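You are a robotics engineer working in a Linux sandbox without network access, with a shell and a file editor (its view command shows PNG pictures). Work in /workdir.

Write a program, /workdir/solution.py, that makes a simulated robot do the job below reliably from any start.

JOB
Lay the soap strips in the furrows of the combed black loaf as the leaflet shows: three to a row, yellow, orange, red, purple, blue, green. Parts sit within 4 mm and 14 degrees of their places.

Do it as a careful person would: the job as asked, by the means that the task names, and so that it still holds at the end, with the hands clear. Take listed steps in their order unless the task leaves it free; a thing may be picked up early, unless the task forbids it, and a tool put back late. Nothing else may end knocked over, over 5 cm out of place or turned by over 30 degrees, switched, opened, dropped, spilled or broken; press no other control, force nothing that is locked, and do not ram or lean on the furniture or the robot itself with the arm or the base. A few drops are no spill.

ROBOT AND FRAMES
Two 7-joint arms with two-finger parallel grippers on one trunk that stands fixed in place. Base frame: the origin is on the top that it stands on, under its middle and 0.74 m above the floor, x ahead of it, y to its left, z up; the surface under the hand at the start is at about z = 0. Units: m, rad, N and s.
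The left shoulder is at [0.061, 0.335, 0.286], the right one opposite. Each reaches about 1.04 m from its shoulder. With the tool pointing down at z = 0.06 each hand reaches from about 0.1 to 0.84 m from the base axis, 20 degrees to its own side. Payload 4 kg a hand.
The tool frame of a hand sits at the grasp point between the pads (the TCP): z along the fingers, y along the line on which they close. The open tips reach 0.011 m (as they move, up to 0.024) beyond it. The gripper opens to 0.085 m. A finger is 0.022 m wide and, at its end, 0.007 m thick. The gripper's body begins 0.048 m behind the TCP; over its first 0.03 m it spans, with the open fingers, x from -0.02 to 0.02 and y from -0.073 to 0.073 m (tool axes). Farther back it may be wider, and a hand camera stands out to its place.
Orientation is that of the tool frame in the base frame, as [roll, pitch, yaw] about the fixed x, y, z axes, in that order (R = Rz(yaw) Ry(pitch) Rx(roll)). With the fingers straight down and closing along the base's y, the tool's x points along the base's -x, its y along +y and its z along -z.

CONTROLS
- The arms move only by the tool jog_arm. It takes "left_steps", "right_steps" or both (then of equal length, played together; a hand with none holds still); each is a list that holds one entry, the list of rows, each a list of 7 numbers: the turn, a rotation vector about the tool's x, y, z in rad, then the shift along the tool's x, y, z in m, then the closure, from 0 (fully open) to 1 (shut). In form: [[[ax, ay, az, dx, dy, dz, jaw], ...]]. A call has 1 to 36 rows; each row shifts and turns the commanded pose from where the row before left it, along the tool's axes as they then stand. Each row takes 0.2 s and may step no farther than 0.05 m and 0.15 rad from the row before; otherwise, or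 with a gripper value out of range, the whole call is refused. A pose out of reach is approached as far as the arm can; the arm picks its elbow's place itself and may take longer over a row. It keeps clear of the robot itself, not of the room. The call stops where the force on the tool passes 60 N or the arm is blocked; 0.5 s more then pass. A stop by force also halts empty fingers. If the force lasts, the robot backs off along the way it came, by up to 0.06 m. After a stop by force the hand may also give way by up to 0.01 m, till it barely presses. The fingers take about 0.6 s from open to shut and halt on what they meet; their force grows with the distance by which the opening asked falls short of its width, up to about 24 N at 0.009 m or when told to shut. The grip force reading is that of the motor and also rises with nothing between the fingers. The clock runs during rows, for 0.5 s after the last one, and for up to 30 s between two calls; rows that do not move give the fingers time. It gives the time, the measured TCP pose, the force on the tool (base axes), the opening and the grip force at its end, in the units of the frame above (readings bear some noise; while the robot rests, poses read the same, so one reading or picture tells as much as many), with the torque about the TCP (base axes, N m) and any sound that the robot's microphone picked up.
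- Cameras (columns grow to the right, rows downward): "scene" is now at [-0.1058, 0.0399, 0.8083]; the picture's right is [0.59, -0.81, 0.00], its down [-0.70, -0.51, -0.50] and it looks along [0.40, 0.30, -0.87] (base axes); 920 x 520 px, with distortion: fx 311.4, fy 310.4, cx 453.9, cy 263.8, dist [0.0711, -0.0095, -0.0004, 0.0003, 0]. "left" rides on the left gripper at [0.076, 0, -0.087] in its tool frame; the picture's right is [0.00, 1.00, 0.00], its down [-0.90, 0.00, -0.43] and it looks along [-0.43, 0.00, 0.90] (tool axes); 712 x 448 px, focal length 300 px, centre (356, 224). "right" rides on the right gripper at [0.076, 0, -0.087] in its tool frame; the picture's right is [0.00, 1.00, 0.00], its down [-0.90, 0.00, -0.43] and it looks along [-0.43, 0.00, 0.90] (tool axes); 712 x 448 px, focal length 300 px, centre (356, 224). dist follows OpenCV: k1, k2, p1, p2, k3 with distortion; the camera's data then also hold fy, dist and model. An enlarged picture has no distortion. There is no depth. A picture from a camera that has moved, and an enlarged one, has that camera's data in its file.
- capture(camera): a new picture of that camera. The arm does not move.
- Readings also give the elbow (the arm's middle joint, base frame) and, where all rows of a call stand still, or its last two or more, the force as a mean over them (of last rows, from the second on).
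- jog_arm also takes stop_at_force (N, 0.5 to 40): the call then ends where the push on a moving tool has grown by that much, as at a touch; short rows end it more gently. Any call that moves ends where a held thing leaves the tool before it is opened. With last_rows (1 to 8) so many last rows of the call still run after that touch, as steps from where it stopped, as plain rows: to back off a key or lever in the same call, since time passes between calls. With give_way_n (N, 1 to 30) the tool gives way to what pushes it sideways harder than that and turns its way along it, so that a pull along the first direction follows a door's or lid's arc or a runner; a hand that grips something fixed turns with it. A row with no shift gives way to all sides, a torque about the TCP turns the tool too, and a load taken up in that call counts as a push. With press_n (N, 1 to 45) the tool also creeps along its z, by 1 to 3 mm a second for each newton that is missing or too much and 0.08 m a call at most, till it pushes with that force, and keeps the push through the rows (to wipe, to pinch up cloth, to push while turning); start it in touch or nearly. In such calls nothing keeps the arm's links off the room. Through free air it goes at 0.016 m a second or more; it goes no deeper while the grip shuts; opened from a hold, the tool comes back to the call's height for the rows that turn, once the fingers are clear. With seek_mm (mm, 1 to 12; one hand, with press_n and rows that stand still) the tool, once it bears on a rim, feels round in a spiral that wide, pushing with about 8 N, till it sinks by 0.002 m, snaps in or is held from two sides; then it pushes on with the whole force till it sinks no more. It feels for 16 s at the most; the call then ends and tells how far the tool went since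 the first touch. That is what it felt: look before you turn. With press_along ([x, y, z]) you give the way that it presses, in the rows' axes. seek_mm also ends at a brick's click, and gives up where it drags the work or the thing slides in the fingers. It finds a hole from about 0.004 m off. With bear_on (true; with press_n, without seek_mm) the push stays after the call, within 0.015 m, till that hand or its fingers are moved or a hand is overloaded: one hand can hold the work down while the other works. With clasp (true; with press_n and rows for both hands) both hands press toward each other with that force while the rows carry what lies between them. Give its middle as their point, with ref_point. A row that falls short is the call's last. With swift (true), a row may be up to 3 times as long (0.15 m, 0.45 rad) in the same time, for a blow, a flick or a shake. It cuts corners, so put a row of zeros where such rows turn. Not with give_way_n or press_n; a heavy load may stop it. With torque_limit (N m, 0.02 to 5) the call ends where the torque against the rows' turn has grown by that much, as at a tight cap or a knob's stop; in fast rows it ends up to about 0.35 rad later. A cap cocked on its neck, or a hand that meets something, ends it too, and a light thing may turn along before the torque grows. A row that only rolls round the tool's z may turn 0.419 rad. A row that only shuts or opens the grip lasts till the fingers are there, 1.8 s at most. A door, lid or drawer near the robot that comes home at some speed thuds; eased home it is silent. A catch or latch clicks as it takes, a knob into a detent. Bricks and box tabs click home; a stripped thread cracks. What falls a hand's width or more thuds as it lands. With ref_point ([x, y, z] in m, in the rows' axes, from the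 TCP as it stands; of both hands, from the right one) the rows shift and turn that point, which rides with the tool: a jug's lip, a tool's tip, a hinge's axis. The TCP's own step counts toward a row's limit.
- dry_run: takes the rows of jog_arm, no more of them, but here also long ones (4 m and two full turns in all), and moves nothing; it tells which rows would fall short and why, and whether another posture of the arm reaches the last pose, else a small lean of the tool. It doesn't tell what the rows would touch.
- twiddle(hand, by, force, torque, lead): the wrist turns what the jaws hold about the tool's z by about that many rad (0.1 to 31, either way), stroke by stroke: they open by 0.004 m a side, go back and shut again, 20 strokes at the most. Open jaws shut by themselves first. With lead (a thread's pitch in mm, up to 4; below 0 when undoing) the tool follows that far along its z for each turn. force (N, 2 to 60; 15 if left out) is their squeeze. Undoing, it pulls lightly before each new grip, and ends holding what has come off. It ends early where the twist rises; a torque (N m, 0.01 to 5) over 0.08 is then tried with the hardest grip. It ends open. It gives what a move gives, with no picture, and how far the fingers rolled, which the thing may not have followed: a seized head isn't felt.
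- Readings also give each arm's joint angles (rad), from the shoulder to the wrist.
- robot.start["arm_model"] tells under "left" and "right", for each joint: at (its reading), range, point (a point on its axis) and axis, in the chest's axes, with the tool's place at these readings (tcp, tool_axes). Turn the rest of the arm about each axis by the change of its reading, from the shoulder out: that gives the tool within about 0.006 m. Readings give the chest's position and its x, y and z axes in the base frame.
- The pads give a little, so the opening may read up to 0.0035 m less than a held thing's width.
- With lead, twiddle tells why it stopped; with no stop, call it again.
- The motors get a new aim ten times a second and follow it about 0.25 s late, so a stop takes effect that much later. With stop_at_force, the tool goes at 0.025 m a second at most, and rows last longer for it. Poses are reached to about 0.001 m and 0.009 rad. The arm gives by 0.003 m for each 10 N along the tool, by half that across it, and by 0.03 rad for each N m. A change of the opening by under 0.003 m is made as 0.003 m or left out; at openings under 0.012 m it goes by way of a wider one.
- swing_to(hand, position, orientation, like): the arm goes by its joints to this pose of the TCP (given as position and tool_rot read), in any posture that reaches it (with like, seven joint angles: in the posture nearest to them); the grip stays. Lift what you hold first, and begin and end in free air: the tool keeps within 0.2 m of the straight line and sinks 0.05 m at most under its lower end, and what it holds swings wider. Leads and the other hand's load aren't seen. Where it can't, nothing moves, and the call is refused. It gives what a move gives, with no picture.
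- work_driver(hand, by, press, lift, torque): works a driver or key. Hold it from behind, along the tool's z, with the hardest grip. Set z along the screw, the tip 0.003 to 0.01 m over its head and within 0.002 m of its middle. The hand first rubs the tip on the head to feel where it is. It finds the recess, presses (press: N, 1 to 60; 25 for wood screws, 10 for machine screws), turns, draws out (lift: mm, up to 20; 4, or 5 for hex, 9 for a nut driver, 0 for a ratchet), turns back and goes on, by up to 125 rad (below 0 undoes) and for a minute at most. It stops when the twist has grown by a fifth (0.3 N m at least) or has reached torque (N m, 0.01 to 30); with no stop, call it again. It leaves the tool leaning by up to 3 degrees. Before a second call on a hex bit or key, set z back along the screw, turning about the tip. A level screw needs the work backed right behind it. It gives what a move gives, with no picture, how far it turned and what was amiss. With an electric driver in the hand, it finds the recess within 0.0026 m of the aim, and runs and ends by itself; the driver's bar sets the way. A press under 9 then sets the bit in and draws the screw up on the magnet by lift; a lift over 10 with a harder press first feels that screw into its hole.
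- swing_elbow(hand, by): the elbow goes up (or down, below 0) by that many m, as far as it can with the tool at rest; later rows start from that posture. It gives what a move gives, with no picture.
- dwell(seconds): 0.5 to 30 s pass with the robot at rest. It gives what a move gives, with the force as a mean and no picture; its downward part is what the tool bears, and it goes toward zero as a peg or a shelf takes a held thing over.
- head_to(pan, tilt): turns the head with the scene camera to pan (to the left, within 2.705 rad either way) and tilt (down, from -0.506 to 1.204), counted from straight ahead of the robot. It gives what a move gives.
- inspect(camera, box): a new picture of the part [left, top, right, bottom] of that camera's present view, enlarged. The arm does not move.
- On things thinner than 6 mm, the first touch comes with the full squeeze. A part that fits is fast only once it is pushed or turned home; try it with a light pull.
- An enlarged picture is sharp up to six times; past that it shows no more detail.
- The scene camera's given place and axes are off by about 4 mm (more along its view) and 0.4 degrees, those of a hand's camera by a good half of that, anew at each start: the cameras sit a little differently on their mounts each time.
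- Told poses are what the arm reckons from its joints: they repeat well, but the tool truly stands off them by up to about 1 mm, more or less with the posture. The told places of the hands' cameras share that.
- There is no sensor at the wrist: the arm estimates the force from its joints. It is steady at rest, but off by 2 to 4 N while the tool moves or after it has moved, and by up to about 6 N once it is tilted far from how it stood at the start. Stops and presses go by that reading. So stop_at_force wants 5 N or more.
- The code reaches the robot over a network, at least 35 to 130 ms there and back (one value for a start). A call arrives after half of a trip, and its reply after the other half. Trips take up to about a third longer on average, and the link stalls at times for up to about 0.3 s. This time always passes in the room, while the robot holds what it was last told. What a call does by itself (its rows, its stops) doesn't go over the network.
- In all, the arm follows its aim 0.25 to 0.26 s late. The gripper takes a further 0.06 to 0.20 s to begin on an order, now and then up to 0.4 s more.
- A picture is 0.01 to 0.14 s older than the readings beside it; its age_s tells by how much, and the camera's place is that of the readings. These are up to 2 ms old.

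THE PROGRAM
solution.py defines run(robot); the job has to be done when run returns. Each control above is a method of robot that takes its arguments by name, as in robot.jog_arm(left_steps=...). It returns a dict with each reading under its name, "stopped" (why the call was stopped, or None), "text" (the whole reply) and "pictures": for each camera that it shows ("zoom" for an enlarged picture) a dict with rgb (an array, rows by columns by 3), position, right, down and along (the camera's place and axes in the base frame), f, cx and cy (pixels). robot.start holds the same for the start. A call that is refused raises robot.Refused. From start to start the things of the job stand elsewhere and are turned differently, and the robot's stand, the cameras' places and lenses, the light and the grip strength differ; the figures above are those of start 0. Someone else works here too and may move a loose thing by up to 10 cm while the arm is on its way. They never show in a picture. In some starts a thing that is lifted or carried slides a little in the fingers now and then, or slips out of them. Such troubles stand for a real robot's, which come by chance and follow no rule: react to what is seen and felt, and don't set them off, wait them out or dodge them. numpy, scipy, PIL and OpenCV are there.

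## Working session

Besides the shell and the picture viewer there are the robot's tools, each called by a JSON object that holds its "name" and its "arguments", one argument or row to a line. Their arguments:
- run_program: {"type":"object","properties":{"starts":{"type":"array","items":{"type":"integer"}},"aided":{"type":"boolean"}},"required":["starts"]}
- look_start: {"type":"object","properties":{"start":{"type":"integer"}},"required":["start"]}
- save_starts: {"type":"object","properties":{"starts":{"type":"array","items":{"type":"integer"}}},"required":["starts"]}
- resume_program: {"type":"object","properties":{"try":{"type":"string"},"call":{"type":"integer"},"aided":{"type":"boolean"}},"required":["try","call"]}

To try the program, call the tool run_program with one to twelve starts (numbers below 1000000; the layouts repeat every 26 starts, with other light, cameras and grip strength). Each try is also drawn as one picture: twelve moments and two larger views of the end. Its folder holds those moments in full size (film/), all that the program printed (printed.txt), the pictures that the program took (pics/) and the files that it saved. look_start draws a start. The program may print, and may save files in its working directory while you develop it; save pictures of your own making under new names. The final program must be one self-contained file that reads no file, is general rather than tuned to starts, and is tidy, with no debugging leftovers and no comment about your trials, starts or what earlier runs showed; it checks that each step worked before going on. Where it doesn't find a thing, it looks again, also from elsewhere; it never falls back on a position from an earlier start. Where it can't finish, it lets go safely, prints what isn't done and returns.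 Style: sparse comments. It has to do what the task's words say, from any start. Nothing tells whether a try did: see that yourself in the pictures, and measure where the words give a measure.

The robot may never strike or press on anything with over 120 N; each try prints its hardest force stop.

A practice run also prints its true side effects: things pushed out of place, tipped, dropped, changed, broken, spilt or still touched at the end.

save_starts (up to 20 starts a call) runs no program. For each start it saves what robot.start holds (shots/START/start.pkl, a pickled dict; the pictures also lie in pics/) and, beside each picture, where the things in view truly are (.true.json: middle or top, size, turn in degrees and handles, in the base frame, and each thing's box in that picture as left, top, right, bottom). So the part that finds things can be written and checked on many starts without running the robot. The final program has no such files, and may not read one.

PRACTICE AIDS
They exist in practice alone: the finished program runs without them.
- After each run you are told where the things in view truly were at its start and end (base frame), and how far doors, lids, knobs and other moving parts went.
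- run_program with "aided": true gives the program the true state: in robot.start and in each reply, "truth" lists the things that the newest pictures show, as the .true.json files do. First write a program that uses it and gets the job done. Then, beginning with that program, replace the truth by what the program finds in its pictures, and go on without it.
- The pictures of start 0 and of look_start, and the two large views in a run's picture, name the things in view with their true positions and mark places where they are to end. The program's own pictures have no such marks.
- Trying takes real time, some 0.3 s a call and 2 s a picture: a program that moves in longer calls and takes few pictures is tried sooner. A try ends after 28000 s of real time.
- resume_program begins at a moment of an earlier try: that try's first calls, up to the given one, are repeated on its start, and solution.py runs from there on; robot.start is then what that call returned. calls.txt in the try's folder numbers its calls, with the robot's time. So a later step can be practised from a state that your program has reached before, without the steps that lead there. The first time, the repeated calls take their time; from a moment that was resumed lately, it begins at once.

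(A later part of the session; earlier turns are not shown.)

```bash
cd /workdir && cat src/c_arm.py; sed -n 1,330p src/d_job.py
```

```text
# ---------------------------------------------------------------- arms

# Ways to get across: least height, share of the way drawn back toward the shoulder first, whether the arm is tucked in.
ROUTES = ((0, 0, 0), (0.17, 0, 0), (0.21, 0, 0), (0.19, 0.2, 0), (0.27, 0, 0), (0.27, 0.3, 0),
          (0.27, 0, 1), (0.36, 0, 0), (0.36, 0.3, 1), (0.36, 0, 1))


class Arm:
    def __init__(self, robot, side):
        self.robot, self.side = robot, side
        start, model = robot.start, robot.start['arm_model'][side]
        chest = np.eye(4)
        chest[:3] = np.array([*start['chest axes'], start['chest position']]).T
        self.zero, self.pivots = np.array(model['at']), apply(chest, model['point'])
        axes = np.array(model['axis']) @ chest[:3, :3].T
        self.axes = axes / np.linalg.norm(axes, axis=1, keepdims=True)
        self.tool = np.eye(4)
        self.tool[:3, :3] = Rotation.from_matrix(chest[:3, :3] @ np.array(model['tool_axes']).T).as_matrix()
        self.tool[:3, 3] = apply(chest, [model['tcp']])[0]
        self.base = self.pivots[0, :2]
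        self.column = Solid(frame(*self.base), 0, 0, 0, 0, 0, 0.29, 0.048)
        self.read(start)
        self.camera = inv(self.pose) @ camera_pose(start['pictures'][side])
        self.opening = min(self.width, SPAN)
        self.mount, self.cast, self.calibrated = np.zeros(6), None, False
        self.parked, self.held, self.load = False, None, None
        self.asides = []   # where the camera has seen held strips, across the fingers

    def read(self, reply):
        self.pose = frame(*reply[self.side + '_position'], *reply[self.side + '_tool_rot'][::-1])
        self.q = np.array(reply[self.side + '_joint angles'])
        self.width = reply[self.side + '_grip_width']
        return reply

    def forward(self, q):
        """Tool poses, joint points and joint axes for rows of joint angles."""
        R, t = np.tile(np.eye(3), (len(q), 1, 1)), np.zeros((len(q), 3))
        points, axes = [], []
        for pivot, axis, angle in zip(self.pivots, self.axes, (q - self.zero).T[..., None, None]):
            points.append(R @ pivot + t)
            axes.append(R @ axis)
            K = np.cross(np.eye(3), axis)
            R = R @ (np.eye(3) + np.sin(angle) * K + (1 - np.cos(angle)) * K @ K)
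            t = points[-1] - R @ pivot
        T = np.tile(np.eye(4), (len(q), 1, 1))
        T[:, :3, :3], T[:, :3, 3] = R, t
        return T @ self.tool, np.stack(points, 1), np.stack(axes, 1)

    def solve(self, poses, seed=None, slack=0.0):
        """Elbow-up joint angles for the poses, and whether they keep off the limits."""
        if seed is None:
            wrist = poses[:, :2, 3] - 0.31 * poses[:, :2, 2] - self.base
            q = np.tile([0, 0.5, 0, 1.5, 0, 1.1, 0], (len(poses), 1))
            q[:, 0] = np.arctan2(wrist[:, 1], wrist[:, 0]) * self.axes[0, 2]
        else:
            q = np.array(np.broadcast_to(seed, (len(poses), 7)))
        free, miss = [0, 1, 3, 4, 5, 6], np.ones(len(poses))
        for _ in range(20):
            rest = np.flatnonzero(miss > 1e-4)
            if not len(rest):
                break
            T, points, axes = self.forward(q[rest])
            error = np.c_[poses[rest, :3, 3] - T[:, :3, 3],
                          0.3 * turns(poses[rest, :3, :3] @ T[:, :3, :3].swapaxes(1, 2))]
            J = np.concatenate([np.cross(axes, T[:, None, :3, 3] - points), 0.3 * axes], 2)[:, free]
            step = np.linalg.solve(J @ J.swapaxes(1, 2) + 1e-5 * np.eye(6), J @ error[..., None])[..., 0]
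            q[np.ix_(rest, free)] += step / np.maximum(1, np.abs(step).max(1, keepdims=True) / 0.6)
            miss[rest] = np.linalg.norm(error, axis=1)
        if seed is None:
            q = (q + np.pi) % (2 * np.pi) - np.pi
        return q, (miss < 1e-3) & ((q + slack > (-2.7, -1, -1, 0.35, -2.0, 0.2, -3.4))
                                   & (q - slack < (2.7, 1.7, 1, 2.47, 2.0, 1.98, 3.4))).all(1)

    def room(self, poses, solids, opening, load=None, q=None):
        """Clearance of the hand, of a strip in it, and, given joint angles, of the links."""
        points, radii = hand_balls(opening)
        if load is not None:
            points, radii = np.vstack([points, apply(load, SPINE)]), np.r_[radii, np.full(len(SPINE), WIDTH / 2)]
        placed = apply(poses, points)
        least = clearance(placed, radii, solids)
        least[(placed[..., 2] - 1.3 * radii * (radii > WIDTH)).min(1) < 0.0015] = -0.01
        if q is not None:
            least = np.minimum(least, clearance(self.links(q)[:, 2:], 0.052, solids))
        return least

    def links(self, q):
        """Points along the upper arm and the forearm."""
        joints = self.forward(q)[1]
        return np.stack([joints[:, a] + t * (joints[:, b] - joints[:, a])
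                         for a, b, ts in ((1, 3, (0, 0.3, 0.6, 0.8)), (3, 5, np.linspace(0, 1, 7))) for t in ts], 1)

    def body(self, radius=0.055):
        shoulder, elbow, wrist = self.forward(self.q[None])[1][0, [1, 3, 5]]
        return [capsule(shoulder, elbow, radius), capsule(elbow, wrist, radius),
                capsule(wrist, apply(self.pose, [(0, 0, -0.11)])[0], radius),
                Solid(self.pose, -0.025, 0.1, -0.065, 0.065, -0.18, -0.05),
                Solid(self.pose, -0.05, 0.05, -0.03, 0.03, -0.05, 0.03)]

    def effort(self, q, start=None):
        return (np.abs(q - (self.q if start is None else start)) * (1.5, 1.5, 0, 1, 1, 1, 1)).max(-1)

    def across(self, a, b, stops, via):
        """A dense path from a to b, with its joint angles: through the stops of the joints, or straight by the corners in via."""
        q = np.concatenate([np.linspace(q0, q1, 150 + int(np.abs(q1 - q0).max() / 0.006)) for q0, q1 in zip(stops, stops[1:])])
        path, t = self.forward(q)[0], np.linspace(0, 1, len(q))
        path = shifted(path, np.outer(1 - t, (a - path[0])[:3, 3]) + np.outer(t, (b - path[-1])[:3, 3]))
        if via is not None:
            corners = np.array([a[:3, 3], *[(x, y, max(a[2, 3], b[2, 3])) for x, y, _ in via], b[:3, 3]])
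            run = np.r_[0, np.cumsum(np.linalg.norm(np.diff(corners, axis=0), axis=1))]
            path[:, :3, 3] = np.transpose([np.interp(t * run[-1], run, c) for c in corners.T])
        path[0], path[-1] = a, b
        return path, q

    def route(self, goal, q_goal, solids, via=None):
        """Legs of free ways to the goal: straight up, across, straight down."""
        opening = max(self.opening, self.width)
        ends = self.room(np.stack([self.pose, goal]), solids, opening, self.held).min()
        inward = np.r_[self.base - self.pose[:2, 3], 0]
        for height, back, tuck in ROUTES if via is None else ROUTES[:3]:
            a, b = (raised(T, max(0, height - T[2, 3])) for T in (self.pose, goal))
            a = shifted(a, back * inward)
            (qa, qb), solved = self.solve(np.stack([a, b]), np.stack([self.q, q_goal]), np.inf)
            tucked = [np.array([q[0], 0.15, 0, 1.9, 0, 1.09, q[6]]) for q in (qa, qb)] * tuck
            path, q = self.across(a, b, [qa, *tucked, qb], via)
            some = thinned(path, 0.012, 0.08)
            q, solved = (q[some], solved) if via is None else self.solve(path[some], q[some], 0.05)
            if not solved.all() or self.room(path[some], solids, opening, self.held, q).min() < 0.018:
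                continue
            legs = [line(self.pose, a), path, line(b, goal)]
            if min(self.room(leg[::3], solids, opening, self.held).min() for leg in legs[::2]) >= min(ends - 0.002, 0.006):
                yield [leg for leg in legs if leg is path or len(leg) > 2]

    def rows(self, legs, step, turn):
        jaw = float(np.clip(1 - self.opening / SPAN, 0, 1))
        rows, last = [], self.pose
        for leg in legs:
            for pose in leg[thinned(leg, step, turn)[1:]]:
                change, last = inv(last) @ pose, pose
                rows.append([*map(float, turns(change[:3, :3])), *map(float, change[:3, 3]), jaw])
            rows.append([0.0] * 6 + [jaw])
        return rows

    def can(self, legs):
        for coarse in (1, 1.5, 2, 3, 5, 8):
            rows = self.rows(legs, 0.04 * coarse, 0.125 * coarse)
            if len(rows) <= 36:
                try:
                    return 'fall short' not in self.robot.dry_run(**{self.side + '_steps': [rows]})['text']
                except self.robot.Refused:
                    break
        return False

    def jog(self, rows, **options):
        self.parked = False
        for i in range(0, len(rows), 36):
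            reply = self.read(self.robot.jog_arm(**{self.side + '_steps': [rows[i:i + 36]]}, **options))
            if reply['stopped']:
                raise Trouble(f'{self.side} arm {reply["stopped"]}')
            if self.held is not None and self.width < 0.006:
                raise Trouble(f'the strip has slipped from the {self.side} hand')

    def follow(self, legs, step=0.04, **options):
        self.jog(self.rows(legs, step, 0.125), **options)
        if np.linalg.norm((self.pose - legs[-1][-1])[:3, 3]) > 0.004:
            self.grip(self.opening)
        if np.linalg.norm((self.pose - legs[-1][-1])[:3, 3]) > 0.008:
            raise Trouble(f'{self.side} arm fell short')

    def move(self, goal, step=0.025, **options):
        self.follow([line(self.pose, goal)], step, **options)

    def settle(self, goal, within=0.0006):
        for _ in range(3):
            if np.abs((self.pose - goal)[:3, 3]).max() < within:
                break
            self.move(goal)

    def grip(self, opening):
        self.opening = opening
        self.jog(self.rows([self.pose[None]] * 2, 1, 1))

    def close_up(self, view, points):
        pixels = view.project(points)
        size = (view.width, view.height)
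        return self.view([*(pixels.min(0) - 8).clip(0, size), *(pixels.max(0) + 8).clip(0, size)])

    def view(self, box=None):
        if box is None:
            picture = self.robot.capture(camera=self.side)['pictures'][self.side]
            self.pose = camera_pose(picture) @ inv(self.camera)
        else:
            picture = self.robot.inspect(camera=self.side, box=[int(b) for b in box])['pictures']['zoom']
        view = View(picture, self.pose, self.mount, self.width)
        if self.cast is None:
            self.cast = view.cast()
        view.balance(self.cast)
        return view


# ---------------------------------------------------------------- the job

def tool_at(tips):
    """Tool poses, fingers down, from frames at the fingertips."""
    return tips @ DOWN @ frame(z=-TIP)


def overhead(pose):
    """Where a hand hovers to look at a strip on the loaf."""
    return tool_at(frame(*pose[:2, 3], pose[2, 3] + 0.1, heading(pose))) @ frame(-0.028)


def dipped(held):
    """The tool's pose over a seat for letting go of a strip.

    The tips just clear the strips beside it. A strip that is held near one end has its other end dipped
    into the furrow, which keeps it from rolling as it drops.
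    """
    x, _, z = apply(inv(held), [(0, 0, TIP)])[0]
    clear = HEIGHT + 0.0011
    dip = np.arcsin((clear - z - 0.001) / (LENGTH / 2 + abs(x) - 0.009)) if abs(x) > 0.018 else 0.0
    pose = frame(pitch=-np.sign(x) * dip) @ inv(held)
    return raised(pose, clear - apply(pose, rectangle((0.009, 0), TIP))[:, 2].min())


def grip_table(offsets, pitches, rolls, best=0.0):
    """Grips in a strip's frame, the strip as it then sits in the tool, and what each costs."""
    offset, pitch, roll, flip = grid(offsets, deg(pitches), deg(rolls), (0, np.pi))
    z = np.maximum(GRIP_Z, 0.003 + 0.009 * np.sin(abs(pitch)) + (OPEN / 2 + 0.0076) * np.sin(abs(roll)))
    grips, level = (tool_at(frame(offset, 0, z, pitch=pitch, roll=r) @ frame(yaw=flip)) for r in (roll, 0))
    return grips, inv(level), 50 * abs(offset * np.cos(flip) - best) + 3 * abs(pitch) + 6 * abs(roll)


def press_table(yaw):
    """The shut fingertips on a strip's top, in its frame: poses, no way of their own, costs."""
    at, aside, yaw, lean = grid((0, -0.02, 0.02, -0.036, 0.036), (0, -0.004, 0.004), deg(np.arange(0, 360, 30)) + yaw,
                                deg((0, -2.5, 2.5, 7, -7, 15, -15)))
    return tool_at(frame(at, aside, HEIGHT - 0.003, yaw, lean)), np.zeros((len(at), 3)), 3 * abs(lean) + 15 * abs(at) + 100 * abs(aside)


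def push_table():
    """The shut fingertips behind a strip's end or hooked over its top: poses, the ways they push, costs."""
    side, flip, lean, at = grid((-1, 1), (0, np.pi), deg((0, 12, 22, 32, 42)), (-0.06, 0.06, 0, -0.02, 0.02, -0.036, 0.036))
    end, sin, cos = abs(at) > LENGTH / 2, np.sin(lean), np.cos(lean)
    out = np.where(end, np.interp(lean, deg((12, 32)), (0.007, 0)), -0.003 - 0.006 * cos - 0.005 * sin)
    z = np.where(end, 0.003 + 0.009 * sin, HEIGHT + 0.0018 + 0.006 * sin - 0.005 * cos)
    poses = tool_at(frame(at, side * out, z, side * np.pi / 2, lean) @ frame(yaw=flip))
    return poses, np.c_[-np.sign(at) * end, side * ~end, 0 * at], 1 + 3 * lean + 60 * abs(at) * ~end


UPRIGHT_GRIPS = grip_table((0, -0.012, 0.012, -0.022, 0.022, -0.03, 0.03), (0,), (0, -5, 5, -10, 10), best=0.03)
LEANING_GRIPS = grip_table((0, -0.016, 0.016, -0.032, 0.032), (-12, 12, -24, 24, -36, 36, -48, 48), (0, -8, 8))
PLAIN_GRIPS = grip_table((0,), (0,), (0,))
END_GRIPS = grip_table((0, -0.03, 0.03), (0, -24, 24, -42, 42), (0,))
RAKE_GRIPS = [np.concatenate(pair) for pair in zip(*(grip_table((-0.033 * s,), (-51 * s,), (0,)) for s in (1, -1)))]

SLOTS = list(itertools.product(range(6), range(3)))


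def colour_of(slot):
    return list(COLOURS)[slot[0]]


class Strip:
    def __init__(self, colour, tumbled):
        self.colour, self.tumbled = colour, tumbled
        self.pose, self.scale, self.whole = None, np.inf, False
        self.stamp, self.checked, self.failures = -1, False, 0


class Job:
    def __init__(self, robot):
        self.robot = robot
        self.arms = [Arm(robot, 'left'), Arm(robot, 'right')]
        self.mould = self.bench = None
        self.strips, self.placers = [], []
        self.laid, self.askew = set(), set()   # seats that hold a strip; those of them where it could not be set right
        self.unsure = False    # whether something may lie astray on the loaf
        self.tumbled = set()   # colours whose latest strip to leave a hand may lie the wrong way up
        self.cells = self.seen = self.weights = None
        self.outlooks, self.pictures = {}, 0
        self.falls, self.strokes = [], []
        self.steps = self.setbacks = self.regrips = self.mends = 0

    @property
    def wary(self):
        """Whether a hold that cannot be measured well is still worth a new grip."""
        return self.regrips < 3

    # -- the room

    def fixtures(self, **detail):
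        solids = MAST + [arm.column for arm in self.arms]
        if self.mould is None:
            return solids + [Solid(frame(), 0.1, 1, -1.2, 1.2, 0, 0.12), Solid(frame(), -1, 1, -0.68, -2, 0, 2)]
        solids += mould_solids(self.mould, **detail) + bench_solids(self.bench)
        if self.laid:
            solids.append(Solid(self.mould, -0.043, 0.043, -0.146, 0.146, 0, FLOOR_Z + HEIGHT))
        return solids

    def solids(self, without=None):
        return self.fixtures() + [strip_solid(s.pose) for s in self.strips if s is not without]

    def seat(self, slot, mould=None):
        return (self.mould if mould is None else mould) @ frame(FURROWS[slot[0]], SEATS[slot[1]], FLOOR_Z, np.pi / 2)

    # -- getting about

    def other(self, arm):
        return self.arms[arm is self.arms[0]]

    def travel(self, arm, goal, q, then=()):
        """Take a hand to the goal, if it can get there and on through the legs in then."""
        if not self.other(arm).parked:
            self.park(self.other(arm))
        return self.go(arm, goal, q, then)

    def routes(self, arm, goal, q):
        """Ways to the goal. A strip is carried round the near side of the mould rather than over it."""
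        solids = self.solids() + self.other(arm).body(0.03)
        if arm.held is not None:
            u, v, _ = apply(inv(self.mould), [arm.pose[:3, 3], goal[:3, 3]]).T
            wide = np.where(abs(v) < 0.16, v, np.copysign(np.maximum(abs(v), 0.235), v))
            corners = np.c_[(-0.115, -0.115), wide, (0, 0)][(u > -0.09) & (v.min() < 0.2 and v.max() > -0.2)]
            yield from arm.route(goal, q, solids, apply(self.mould, corners))
        yield from arm.route(goal, q, solids)

    def go(self, arm, goal, q, then=()):
        for legs in itertools.islice(self.routes(arm, goal, q), 6):
            if arm.can(legs + list(then)):
                arm.follow(legs)
                return True
        return False

    def park(self, arm):
        x, out, z, yaw = grid((0.16, 0.26), (0.46, 0.34, 0.22), (0.33, 0.4), deg(np.arange(0, 360, 30)))
        poses = frame(x, arm.base[1] + out * np.sign(arm.base[1]), z, yaw) @ DOWN
        q, ok = arm.solve(poses)
        ok &= arm.room(poses, self.fixtures(), SPAN, q=q) > 0.025
        order = np.argsort(arm.effort(q) + 0.3 * abs(q[:, 6]) - 8 * out + 99 * ~ok)
        if not any(self.go(arm, poses[i], q[i]) for i in order[:4]):
            with suppress(Trouble):
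                arm.move(raised(arm.pose, max(0, 0.26 - arm.pose[2, 3])))
            self.swing(arm, poses[order[0]], q[order[0]])
        arm.parked = True

    def swing(self, arm, pose, q):
        try:
            arm.read(self.robot.swing_to(
                hand=arm.side, position=pose[:3, 3].tolist(), like=q.tolist(),
                orientation=Rotation.from_matrix(pose[:3, :3]).as_euler('xyz').tolist()))
        except self.robot.Refused as refusal:
            raise Trouble(f'{arm.side} arm cannot swing: {refusal}')

    def switch_cost(self, arm):
        return 0.0 if self.other(arm).parked else 2.0

    def reluctance(self, arm):
        return not arm.calibrated, self.switch_cost(arm)

    # -- the mould

    def find_mould(self):
        picture = self.robot.start['pictures']['scene']
        for pan in (0.0, 0.6, -0.6, 0.3, None):
            score, pose = spot_mould(View(picture), (0.42, 0.0), (0.22, 0.75), deg(np.arange(-30, 31, 2)))
            if score > 1.3:
                self.mould = self.bench = pose
                break
            if pan is None:
                raise Trouble('the loaf was not found')
            for arm in self.arms:
                if not arm.parked:
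                    self.park(arm)
            self.robot.head_to(pan=pan, tilt=1.05)
            picture = self.robot.capture(camera='scene')['pictures']['scene']
        corners, self.placers = np.stack([self.seat(slot) for slot in itertools.product((0, 5), (0, 2))]), []
        for arm in sorted(self.arms, key=lambda arm: np.linalg.norm(arm.base - pose[:2, 3])):
            ok = [arm.solve(tool_at(raised(corners @ turn, z)))[1] for turn in (np.eye(4), FLIP) for z in (0.01, 0.1)]
            if np.all(np.reshape(ok, (2, 2, 4)).all(1).any(0)):
                self.placers.append(arm)
        if not self.placers:
            raise Trouble('the loaf is out of reach')
        views = self.calibrate(self.placers[0])
        self.bench = self.mould
        x, y = np.hstack([grid(np.arange(-0.45, 0.31, 0.03), np.arange(-0.57, 0.58, 0.03)),
                          grid((-0.066, 0.066), np.arange(-0.15, 0.16, 0.03)), grid((-0.03, 0, 0.03), (-0.169, 0.169))])
        cells = apply(self.bench, np.c_[x, y, np.full(len(x), 0.012)])
        free = clearance(cells[:, None], 0, self.fixtures()) > 0.008
        self.cells, self.seen = cells[free], np.zeros(free.sum(), bool)
        self.weights = np.where((np.hypot(x, y) < 0.42) & (x < 0.17) & (abs(y) < 0.37), 1, 0.1)[free]
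        for view in views:
            self.take_stock(self.placers[0], view)

    def calibrate(self, arm):
        """Measure the mould and this hand's camera against each other, from several sides."""
        x, y, z, yaw = np.array([(0.0, 0.05, 0.26, -90), (-0.02, -0.08, 0.18, 90), (0.0, -0.05, 0.26, 90),
                                 (0.02, 0.08, 0.18, -90), (-0.04, 0.0, 0.24, 180), (0.04, 0.0, 0.3, 20)]).T
        poses = self.mould @ frame(x, y, z, deg(yaw)) @ DOWN
        q, ok = arm.solve(poses)
        order = [i for i in np.argsort(q[:, 6] * -np.sign(arm.q[6] or 1)) if ok[i]]
        views = [arm.view() for i in order if self.travel(arm, poses[i], q[i])]
        if len(views) < 3:
            raise Trouble(f'the {arm.side} hand cannot look round the loaf')
        arm.cast = np.median([view.cast() for view in views], 0)
        widest = max(views, key=lambda view: view.shows(apply(self.mould, RIM_POINTS)).sum())
        _, rough = spot_mould(widest, self.mould[:2, 3], (0.025, 0.025), heading(self.mould) + deg(np.arange(-3, 4)))
        mould, mount, _, agree = fit_rim(views, rough, np.zeros(6), (0.007, 0.004, 0.002))
        if agree.min() < 0.4:
            raise Trouble('the rim of the mould could not be measured')
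        self.mould, arm.mount, arm.calibrated, arm.asides = mould, mount, True, []
        for view in views:
            view.balance(arm.cast)
        return views

    def check_mould(self, arm, view):
        """The mould's pose as this picture has it; it is looked for anew if it has gone."""
        mould, _, expected, agree = fit_rim([view], self.mould, windows=(0.004 if arm.calibrated else 0.007, 0.002))
        if ((expected >= 25) & (agree < 0.3)).any():
            self.refind_mould(arm)
            raise Trouble('the mould was not where it had been')
        return mould

    def refind_mould(self, arm):
        arm.move(raised(arm.pose, max(0, 0.24 - arm.pose[2, 3])))
        for arm in [arm] if arm.held is not None else self.placers:
            for z, yaw in ((0.33, 180), (0.33, 90), (0.33, -90), (0.33, 20)):
                pose = self.mould @ frame(z=z, yaw=deg(yaw)) @ frame(0.04) @ DOWN
                (q,), (ok,) = arm.solve(pose[None])
                if not (ok and self.travel(arm, pose, q)):
                    continue
                view = arm.view()
                _, rough = spot_mould(view, self.mould[:2, 3], (0.12, 0.12), heading(self.mould) + deg(np.arange(-40, 41, 2)))
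                mould, _, expected, agree = fit_rim([view], rough)
                if (expected > (50, 20)).all() and agree.min() > 0.45:
                    self.mould, self.outlooks = mould, {}
                    return

    # -- the strips on the bench

    def observe(self, arm):
        view = arm.view()
        self.check_mould(arm, view)
        self.take_stock(arm, view)
        return view

    def take_stock(self, arm, view):
        self.pictures += 1
        screens = self.fixtures(wires=0) + self.other(arm).body()
        if arm.held is not None:
            screens.append(strip_solid(arm.pose @ arm.held))
        hidden = view.hidden(screens, HEIGHT / 2)
        self.seen |= view.shows(self.cells, screens, 20, 0.007) & (np.linalg.norm(self.cells - view.eye, axis=1) < 0.55)
        for fit in sorted(find_strips(view, hidden, self.tumbled), key=lambda fit: -fit.shown):
            known = [s for s in self.strips if s.colour == fit.colour and apart(s.pose, fit.pose)[0] < 0.025]
            strip = min(known, key=lambda s: apart(s.pose, fit.pose)[0], default=Strip(fit.colour, fit.colour in self.tumbled))
            if strip.stamp == self.pictures:
                continue
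            if not known:
                self.strips.append(strip)
            strip.stamp = self.pictures
            changed = known and fit.whole and (np.array(apart(strip.pose, fit.pose)) > (0.008, 0.1)).any()
            close = fit.scale < 0.0011 and (fit.whole or strip.failures > 1 and fit.shown > 0.5)
            if changed or close or (fit.whole, -fit.scale) >= (strip.whole, -strip.scale):
                turned = known and np.cos(heading(strip.pose) - heading(fit.pose)) < 0
                strip.pose = fit.pose @ FLIP if turned else fit.pose
                strip.scale, strip.whole, strip.checked = fit.scale, fit.whole, close
        for strip in list(self.strips):
            spine = apply(strip.pose, SPINE)
            if strip.stamp != self.pictures and view.shows(spine).all() and np.linalg.norm(spine[5] - view.eye) < 0.5:
                if not (view.silhouette(apply(strip.pose, SHAPE), 3) & hidden).any():
                    self.forget(strip)

    def forget(self, strip):
        self.strips.remove(strip)
        self.doubt(strip.pose, 0.16)

    def doubt(self, pose, radius):
        self.seen &= np.linalg.norm(self.cells[:, :2] - pose[:2, 3], axis=1) > radius
        self.outlooks = {}

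    def outlook(self, arm, points, spacing, heights):
        """Tool poses round some points, and which of the points the camera would see from each."""
        low, high = points[:, :2].min(0) - 0.1, points[:, :2].max(0) + 0.1
        x, y, z, yaw, pitch = grid(np.arange(low[0], high[0], spacing), np.arange(low[1], high[1], spacing),
                                   heights, deg(np.arange(0, 360, 45)) + heading(self.bench), deg((0, 25, -20)))
        poses = frame(x, y, z, yaw, pitch) @ DOWN @ frame(*-CAMERA[:3, 3])
        local = apply(inv(poses @ CAMERA), points)
        a, b, c = local.transpose(2, 0, 1)
        span = np.linalg.norm(local, axis=-1)
        shown = (abs(a) < c) & (b > -0.64 * c) & (b < 0.06 * c) & (span < np.minimum(0.53, 1.6 * z[:, None]))
        keep = np.flatnonzero(shown.any(1) & (np.hypot(x - arm.base[0], y - arm.base[1]) < 0.85))
        q, ok = arm.solve(poses[keep])
        keep, q = keep[ok], q[ok]
        i, j = np.nonzero(shown[keep])
        eyes = np.c_[x, y, z][keep][i]
        for s in self.fixtures():
            clear = ~s.blocks(eyes, points[j] - eyes, 0.008)
            i, j, eyes = i[clear], j[clear], eyes[clear]
        shown = np.zeros((len(keep), len(points)), bool)
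        shown[i, j] = True
        return SimpleNamespace(arm=arm, poses=poses[keep], q=q, shown=shown, span=span[keep].mean(1))

    def look_from_best(self, outlooks, merits):
        """The picture from the best viewpoint that can be reached; those tried are struck off."""
        merit, which, index = (np.concatenate(part) for part in zip(
            *[(m, np.full(len(m), k), np.arange(len(m))) for k, m in enumerate(merits)]))
        refusals = 0
        for n in np.argsort(-merit)[:150]:
            o, i = outlooks[which[n]], index[n]
            if merit[n] <= 0 or refusals > 10:
                break
            o.shown[i] = False
            if o.arm.room(o.poses[i, None], self.solids(), OPEN, o.arm.held, o.q[i, None])[0] > 0.025:
                o.arm.opening = OPEN if o.arm.held is None else 0.0
                if self.travel(o.arm, o.poses[i], o.q[i]):
                    return self.observe(o.arm)
                refusals += 1
        return None

    def look_at(self, strip, arm):
        points = apply(strip.pose, SHAPE[[0, 8, 16, 24, 4, 12, 20, 28]])
        outlooks = [self.outlook(a, points, 0.045, (0.2, 0.27)) for a in (arm, self.other(arm))]
        jitter = np.random.default_rng(self.pictures)
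        self.look_from_best(outlooks, [
            o.shown.mean(1) ** 8 / (o.arm.effort(o.q) + 15 * o.span + self.switch_cost(o.arm) + 4 * (o.arm is not arm)
                                    + min(strip.failures, 3) * jitter.random(len(o.q))) for o in outlooks])
        strip.failures += not strip.checked
```

```bash
cd /workdir && sed -n 330,700p src/d_job.py
```

```text
    def missing(self, colour):
        return 3 - sum(colour_of(slot) == colour for slot in self.laid) - sum(s.colour == colour for s in self.strips)

    def over_bench(self, poses):
        """Whether a strip that slipped from a hand at these poses would fall on the open bench."""
        room = clearance(poses[:, None, :3, 3] * (1, 1, 0), 0, self.fixtures(), 0.1)
        return (room > 0.05) & (poses[:, 2, 3] < 0.25) & (np.linalg.norm(poses[:, None, :2, 3] - self.cells[self.weights == 1, :2], axis=-1).min(1) < 0.025)

    def look_further(self):
        """Look at a part of the bench that has not been seen; whether there was one."""
        arms = [arm for arm in self.arms if arm.held is not None] or self.arms
        for arm in arms:
            if arm not in self.outlooks:
                self.outlooks[arm] = self.outlook(arm, self.cells, 0.1, (0.28, 0.38))
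        outlooks = [self.outlooks[arm] for arm in arms]
        gains = [o.shown @ (self.weights * ~self.seen) * (o.arm.held is None or self.over_bench(o.poses)) for o in outlooks]
        return self.look_from_best(outlooks, [(gain > 0.25) * gain / (2 + o.arm.effort(o.q) + self.switch_cost(o.arm))
                                              for o, gain in zip(outlooks, gains)]) is not None

    def survey(self, enough):
        for _ in range(16):
            if enough() or not self.look_further():
                break
        return enough()

    # -- choosing what to do

    def grips(self, pose, arms, table, solids, margin=MARGIN):
        """Grips of a table that fit a strip at this pose, cheapest first."""
        options = []
        for arm in arms:
            poses = pose @ table[0]
            q, ok = arm.solve(poses)
            which = np.flatnonzero(ok)
            room = arm.room(poses[which], solids, OPEN, q=q[which]) if len(which) else []
            for i, gap in zip(which, room):
                if gap >= margin:
                    cost = table[2][i] + 200 * max(0, 0.014 - gap) + 0.5 * arm.effort(q[i]) + self.switch_cost(arm)
                    options.append(SimpleNamespace(arm=arm, grip=table[0][i], held=table[1][i], q=q[i], gap=gap,
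                                                   cost=cost + 3 * max(0, abs(q[i, 6]) - 2.5) + 3 * max(0, 0.4 - q[i, 5])))
        return sorted(options, key=lambda option: option.cost)

    def way_out(self, option, pose, solids):
        """Find the straight way by which the hand comes to a grip and leaves with the strip."""
        arm, at = option.arm, pose @ option.grip
        lying = clearance(apply(pose, SPINE)[None], WIDTH / 2, solids)[0]
        back = -at[:3, 2]
        for away in (back, np.array([0, 0, 1.0]), (back + [0, 0, 1]) / 2):
            hover = shifted(at, 0.09 * away)
            (q,), (ok,) = arm.solve(hover[None])
            way = line(at, hover)[::3]
            if (ok and abs(q - option.q).max() < 1 and arm.room(way, solids, OPEN).min() >= MARGIN
                    and clearance(apply(way @ inv(option.grip), SPINE), WIDTH / 2, solids).min() >= min(0.003, lying - 0.0005)):
                option.away, option.hover, option.q_hover = 0.09 * away, hover, q
                return True
        return False

    def options(self, strip, lay=True, tables=(UPRIGHT_GRIPS, LEANING_GRIPS), arms=None):
        """Workable grips on a strip, cheapest first; those marked direct can lay it at once."""
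        solids = self.solids(without=strip)
        for table in tables:
            options = self.grips(strip.pose, arms or self.arms, table, solids)
            for option in options:
                option.level = lay and option.grip[2, 2] < -0.9999
                option.direct = option.level and option.arm in self.placers
                option.cost += 6 * (not option.direct) + 2 * strip.failures
            jitter = np.random.default_rng(strip.failures).random(len(options)) * 2 * min(strip.failures, 4)
            for i in np.argsort([option.cost for option in options] + jitter)[:60]:
                if self.way_out(options[i], strip.pose, solids):
                    yield options[i]

    def can_grip(self, pose, arms, table, solids, margin):
        return any(self.way_out(option, pose, solids) for option in self.grips(pose, arms, table, solids, margin)[:6])

    # -- handling a strip

    def screened(self, strip, tool):
        eye = (tool @ CAMERA)[:3, 3]
        return any(s.blocks(eye, apply(strip.pose, SHAPE) - eye, 0.005).any() for s in self.fixtures())

    def lower(self, arm, goal, away, guarded):
        """Go down a straight way, feeling for contact over the last part."""
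        if guarded < away[2]:
            arm.move(shifted(goal, away * guarded / away[2]))
        arm.move(goal, 0.01, stop_at_force=10)

    def close_on(self, arm, strip, held):
        arm.grip(0.0)
        if not 0.0105 < arm.width < 0.018:
            raise Trouble(f'the fingers found no {strip.colour} strip between them')
        arm.held, arm.load = held if held[0, 0] > 0 else held @ FLIP, strip

    def release(self, arm, opening, then):
        arm.held = None
        self.tumbled = self.tumbled - {arm.load.colour} | ({arm.load.colour} if arm.load.tumbled else set())
        arm.grip(opening)
        arm.move(then)

    def pick(self, strip, lay=True, **which):
        """Take up a strip. Returns the grip used, or None if things have to be planned anew."""
        for option in itertools.islice(self.options(strip, lay, **which), 14):
            arm, screened = option.arm, self.screened(strip, option.hover)
            if screened and not strip.checked:
                return self.look_at(strip, arm)
            arm.opening = OPEN
            if self.travel(arm, option.hover, option.q_hover, [line(option.hover, strip.pose @ option.grip)]):
                break
        else:
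            strip.failures += not lay
            return self.drag(strip) if lay else None
        planned, view = strip.pose, self.observe(arm)
        if strip not in self.strips or (np.array(apart(planned, strip.pose)) > (0.006, 0.09)).any():
            return None
        if not strip.checked:
            return self.look_at(strip, arm)
        option.posture = None
        if strip.tumbled and option.level and not screened:
            option.posture = posture(arm.close_up(view, apply(strip.pose, SHAPE)), strip.colour, strip.pose)
        goal, solids = strip.pose @ option.grip, self.solids(without=strip)
        gap = arm.room(line(goal, shifted(goal, option.away))[::3], solids, OPEN).min()
        strip.failures += 1
        if gap < MARGIN - 0.001:
            return None
        for other in self.strips:
            other.checked = False
        if gap < 0.012:
            arm.move(shifted(goal, option.away))
        self.lower(arm, goal, option.away, 0.02 if gap > 0.012 else 0.07)
        arm.settle(goal, 0.0008)
        self.close_on(arm, strip, option.held)
        self.strips.remove(strip)
        option.width = arm.width
        if arm.width > 0.0138:
            strip.tumbled = True
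        elif option.posture and option.posture.upright:
            strip.tumbled = False
        option.direct = option.direct and not strip.tumbled and self.measure_hold(arm)
        arm.move(shifted(arm.pose, option.away))
        return option

    def measure_hold(self, arm):
        """Measure how the strip sits in the fingers, still on the bench; whether it can be laid so."""
        view, lying = arm.view(), arm.pose @ arm.held
        lying[2, 3] = 0
        mask = view.mask(arm.load.colour) & view.silhouette(apply(lying, SHAPE * (1.2, 1.4, 1)))
        front, rear = strip_ends(view, arm.load.colour, lying)
        if mask.sum() < 300 or not abs(front - rear) < 0.003:
            return not self.wary
        fit = fit_strip([Outline(view, mask, np.zeros_like(mask), lying)], lying)
        arm.asides.append((inv(lying) @ fit.pose)[1, 3])
        arm.held = inv(arm.pose) @ lying @ frame((front + rear) / 2, np.median(arm.asides))
        return True

    def check_hold(self, arm, view, width):
        """Follow a slide of the strip along the fingers; whether it is still held well enough to lay."""
        along = slide(view, arm.load.colour, arm.pose @ arm.held)
        if abs(along) > 0.0012:
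            arm.held = arm.held @ frame(along)
        return abs(arm.width - width) < 0.0006 and not (self.wary and np.isnan(along))

    def turn_over(self, option):
        """Give the held strip a quarter turn toward upright, and put it down."""
        arm = option.arm
        taker = self.hand_over(arm, np.sign(option.posture.top @ (arm.pose @ arm.held)[:3, 1]))
        taker.load.tumbled = not (option.posture.on_side and 0.014 < option.width < 0.0151)
        self.set_down(taker)

    def hand_over(self, arm, side):
        """Pass the held strip to the other hand, which comes at it from this side (+1 or -1 along its y)."""
        taker, solids = self.other(arm), self.solids()
        turned = arm.held @ frame(z=WIDTH / 2, roll=-side * np.pi / 2) @ frame(z=-HEIGHT / 2)
        spots = self.cells[self.weights == 1][::3]
        spots = spots[clearance(spots[:, None], 0, mould_solids(self.mould), 0.1) > 0.08]
        spot, z, yaw, lean = grid(np.arange(len(spots)), (0.1, 0.17, 0.24), deg(np.arange(0, 360, 30)), deg((30, 45, 60)))
        gives = frame(*spots[spot, :2].T, z, yaw, roll=side * lean) @ inv(arm.held)
        q, ok = arm.solve(gives)
        gives, q, z = gives[ok], q[ok], z[ok]
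        gripped = inv(arm.held)[0, 3]
        grip = tool_at(frame(gripped - np.copysign(0.03, gripped), 0, 0.005, np.array([0, np.pi])))
        takes = ((gives @ turned)[:, None] @ grip).reshape(-1, 4, 4)
        back = frame(z=-0.09)
        q_take, ok = taker.solve(takes @ back)
        q, z = np.repeat(q, 2, 0), np.repeat(z, 2)
        strain = sum(np.maximum(0, np.abs(a[:, 3:] - (1.4, 0, 1.1, 0)) - (0.8, 1.5, 0.6, 2.4)).sum(1) for a in (q, q_take))
        between = np.linalg.norm(arm.links(q)[:, None] - taker.links(q_take)[:, :, None], axis=-1).min((1, 2))
        ok &= between > 0.22
        order = np.flatnonzero(ok)[np.argsort((8 * strain + 8 * z - 10 * between + 0.3 * arm.effort(q))[ok])]
        tries = 0
        for i in order[:300]:
            give, take = gives[i // 2], takes[i]
            ways = [(a, np.stack([T, T @ back]), *a.solve(np.stack([T, T @ back]), seed))
                    for a, T, seed in ((arm, give, q[i]), (taker, take, q_take[i]))]
            if not all(ok.all() and a.room(poses, solids, OPEN, q=joints).min() > 0.025 for a, poses, joints, ok in ways):
                continue
            tries += 1
            taker.opening = OPEN
            if tries > 6:
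                break
            if (self.travel(arm, give, q[i], [line(give, give @ back)])
                    and self.go(taker, take @ back, q_take[i], [line(take @ back, take)])):
                take = arm.pose @ turned @ grip[i % 2]
                taker.move(take, 0.015)
                taker.settle(take)
                self.close_on(taker, arm.load, inv(taker.pose) @ arm.pose @ turned)
                self.release(arm, OPEN, arm.pose @ back)
                return taker
        raise Trouble('the hands cannot meet')

    def lay(self, option, slot):
        """Carry the held strip in from the bare side to its seat. Returns False if it has to be gripped anew."""
        arm = option.arm

        def way_in(mould, turn, out):
            goal = self.seat(slot, mould) @ turn @ dipped(arm.held)
            above = raised(goal, 0.011)
            return shifted(above, -(FURROWS[slot[0]] + out) * mould[:3, 0] + (0, 0, 0.004)), above, goal

        ways, outs = (np.eye(4), FLIP) * 4, np.repeat((0.1, 0.08, 0.06, 0.04), 2)
        gates = np.stack([way_in(self.mould, turn, out)[0] for turn, out in zip(ways, outs)])
        q, ok = arm.solve(gates)
        for i in np.argsort(arm.effort(q) + 2 * (abs(q[:, 6]) > 2.6) - 40 * outs):
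            gate, above, goal = way_in(self.mould, ways[i], outs[i])
            if ok[i] and self.travel(arm, gate, q[i], [line(gate, above), line(above, goal)]):
                break
        else:
            return False
        view = arm.view()
        mould = self.check_mould(arm, view)
        if self.wary and apart(self.seat(slot, mould), self.seat(slot))[0] > 0.0025:
            arm.calibrated = False
        if not (arm.calibrated and self.check_hold(arm, view, option.width)):
            return False
        _, above, goal = way_in(mould, ways[i], outs[i])
        self.unsure = True
        arm.follow([line(arm.pose, above), line(above, goal)], 0.025)
        blocked = arm.pose[2, 3] > goal[2, 3] + 0.0025
        if blocked or not self.check_hold(arm, arm.view(), option.width):
            arm.follow([line(arm.pose, above), line(above, gate)], 0.02)
            self.unsure, self.setbacks = blocked, self.setbacks + blocked
            return False
        arm.settle(way_in(mould, ways[i], outs[i])[2], 0.0005)
        self.release(arm, LOOSE, overhead(self.seat(slot, mould) @ ways[i] @ FLIP))
        self.unsure = not self.seat_well(arm, slot, self.seat(slot, mould))
        if self.unsure:
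            self.tumbled.add(colour_of(slot))
        return True

    def spots(self, arm, solids, fussy):
        """Free places for the held strip, with the way down to them; if fussy, only those good to lay it from."""
        cell, yaw = grid(np.flatnonzero(self.seen), deg(np.arange(0, 360, 30)))
        spots = frame(*self.cells[cell, :2].T, 0, yaw)
        free = clearance(apply(spots, SPINE), 0, solids, 0.04)
        unknown = np.linalg.norm(self.cells[:, None] - self.cells[~self.seen], axis=-1).min(1, initial=1)
        keep = (free > 0.022) & (unknown[cell] > 0.05) & ((self.weights[cell] > 0.5) | (not fussy))
        spots, free, grip = spots[keep], free[keep], inv(arm.held)
        q, ok = arm.solve(spots @ grip)
        spots, free, q = spots[ok], free[ok], q[ok]
        cost = 0.5 * arm.effort(q) + 3 * np.linalg.norm(spots[:, :2, 3] - self.mould[:2, 3], axis=1) - 60 * free
        if fussy:
            cost += 99 * ~np.any([placer.solve(spots @ plain, slack=-0.15)[1]
                                  for placer in self.placers for plain in PLAIN_GRIPS[0]], 0)
        for i in np.argsort(cost)[:min(250, (cost < 50).sum())]:
            way = SimpleNamespace(arm=arm, grip=grip, q=q[i], goal=raised(spots[i] @ grip, 0.001))
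            if (arm.room(spots[i, None] @ grip, solids, OPEN, q=q[i, None])[0] > 0.008
                    and (not fussy or self.grips(spots[i], self.placers, PLAIN_GRIPS, solids, 0.012))
                    and self.way_out(way, spots[i], solids)):
                yield way

    def set_down(self, arm, keep_clear=()):
        """Put the held strip on a free spot of the bench."""
        for fussy in (True, True, False, False):
            for way in itertools.islice(self.spots(arm, self.solids() + list(keep_clear), fussy), 6):
                if self.travel(arm, way.hover, way.q_hover, [line(way.hover, way.goal)]):
                    self.lower(arm, way.goal, way.away, 0.02)
                    self.release(arm, OPEN, way.hover)
                    self.observe(arm)
                    return
            if not self.look_further() and not fussy:
                self.park(arm)
        raise Trouble('there is no free spot to put a strip down')

    def lanes(self, strip, hands, pushes, cost):
        """Straight moves that a strip could make, each with the hand poses that could bring it about, best first."""
        fixtures, others = self.fixtures(), [s for s in self.strips if s is not strip]
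        room = self.arms[0].room(hands, fixtures, 0.0)
        margin = np.clip(room - 0.001, 0.0015, MARGIN)
        cost = cost + 600 * np.maximum(0, 0.004 - self.arms[0].room(hands, [strip_solid(s.pose) for s in others], 0.0))
        along = np.add.outer((90, -90), (0, -2, 2, -4.5, 4.5, -8, 8)).ravel()
        angles = np.r_[heading(self.bench) + deg(np.r_[along, np.arange(0, 360, 30)]), heading(strip.pose) + np.array([0, np.pi])]
        steps = np.arange(0, 0.33, 0.02)
        for way in frame(yaw=angles)[:, :3, 0]:
            poses = shifted(np.tile(strip.pose, (len(steps), 1, 1)), steps[:, None] * way)
            spines, local = apply(poses, SPINE), way @ strip.pose[:3, :3]
            free = clearance(spines, WIDTH / 2, fixtures)
            rubs = free < min(0.004, free[0] - 0.0005)
            gaps = {s: clearance(spines, 0, [strip_solid(s.pose)]) - WIDTH / 2 for s in others}
            # pressing fingers that lean toward a sideways move slide off the strip's top
            sliding = (hands[:, :3, 2] @ way < -0.05) & (abs(local[0]) < 0.98)
            risk = np.where(pushes.any(1), np.where(pushes[:, 0], 800, 50) * (1 - pushes @ local), 99 * sliding)
            alive, least = np.flatnonzero((risk < 8) & (room > margin)), room.copy()
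            for k in range(1, len(steps)):
                if rubs[k] and abs(local[0]) > 0.8 or not len(alive):   # moved sideways, it turns past what it meets
                    break
                least[alive] = np.minimum(least[alive], self.arms[0].room(shifted(hands[alive], steps[k] * way), fixtures, 0.0))
                alive = alive[least[alive] > margin[alive]]
                if len(alive) and not rubs[k]:
                    costs = (cost + risk)[alive] + np.interp(least[alive], (0, MARGIN, 0.012), (9, 3, 0))
                    blockers = [s for s in others if gaps[s][:k + 1].min() < min(0.012, gaps[s][0] - 0.001)]
                    yield SimpleNamespace(move=steps[k] * way, poses=poses[:k + 1], blockers=blockers, margin=margin,
                                          order=alive[np.argsort(costs)],
                                          cost=8 * steps[k] + 4 * len(blockers) + 6 * rubs[:k].any() + costs.min())

    def drags(self, strip):
        """Strokes that bring a strip to where it can be gripped, the best first; then those that only make it freer."""
        fixtures, others = self.fixtures(), [s for s in self.strips if s is not strip]
        hands, pushes, cost = map(np.concatenate, zip(press_table(heading(self.bench) - heading(strip.pose)), push_table()))
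        hands = strip.pose @ hands
        tried = [hand for pose, hand in self.strokes if apart(pose, strip.pose)[0] < 0.015]
        for hand in tried:
            cost = cost + 4 * (np.linalg.norm((hands - hand)[:, :3, 3], axis=1) < 0.015)
        lanes = sorted(self.lanes(strip, hands, pushes, cost), key=lambda lane: lane.cost) if len(tried) < 6 else []

        def freedom(move):
            return (self.arms[0].room(shifted(hands[::2], move), fixtures, 0.0) > MARGIN).sum()

        def useful():
            for lane in lanes:
                solids = fixtures + [strip_solid(s.pose) for s in others if s not in lane.blockers]
                if self.can_grip(lane.poses[-1], self.arms, END_GRIPS, solids, 0.009):
                    yield lane
            now = freedom(0)
            gains = [(freedom(lane.move) - now, lane) for lane in lanes[:60]]
            yield from (lane for gain, lane in sorted(gains, key=lambda pair: pair[1].cost - pair[0]) if gain > 1)

        for lane, arm in ((lane, arm) for lane in useful() for arm in sorted(self.arms, key=self.reluctance)):
            stops = [shifted(hands[lane.order] @ frame(z=-z), t * lane.move) for t, z in ((0, 0.13), (0, 0), (1, 0), (1, 0.13))]
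            q, ok = arm.solve(stops[0])
            for stop in stops[1:]:
                ok &= arm.solve(stop, q)[1]
            for k in np.flatnonzero(ok)[:2]:
                i, legs = lane.order[k], [line(a[k], b[k]) for a, b in zip(stops, stops[1:])]
                if arm.room(np.concatenate(legs[::2])[::3], fixtures, 0.0).min() > lane.margin[i]:
                    under = [s for s in others if pushes[i, 0] and arm.room(hands[i, None], [strip_solid(s.pose)], 0.0)[0] < 0.002]
                    yield SimpleNamespace(arm=arm, q=q[k], legs=legs, move=lane.move, poses=lane.poses,
                                          blockers=lane.blockers + under, force=7 if pushes[i, 0] else 35)

    def drag(self, strip):
        """Move a strip out of a spot that is too tight for the fingers."""
        for plan in itertools.islice(self.drags(strip), 40):
            arm = plan.arm
            if plan.blockers:
                if not any(self.options(plan.blockers[0])):
                    continue
                option = self.pick(plan.blockers[0], lay=False)
                return option and self.set_down(option.arm, [strip_solid(pose) for pose in plan.poses])
            if not strip.checked:
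                return self.look_at(strip, arm)
            arm.opening = 0.0
            if self.travel(arm, plan.legs[0][0], plan.q, plan.legs):
                break
        else:
            return self.rake(strip)
        planned = strip.pose
        self.observe(arm)
        if strip in self.strips and apart(planned, strip.pose)[0] < 0.003:
            strip.checked = strip.whole = False
            self.strokes.append((planned, plan.legs[0][-1]))
            self.tumbled |= {strip.colour} if strip.tumbled else set()
            self.stroke(arm, plan.legs[0][-1], plan.move, 0.13, plan.force)
            strip.pose = plan.poses[-1]
```

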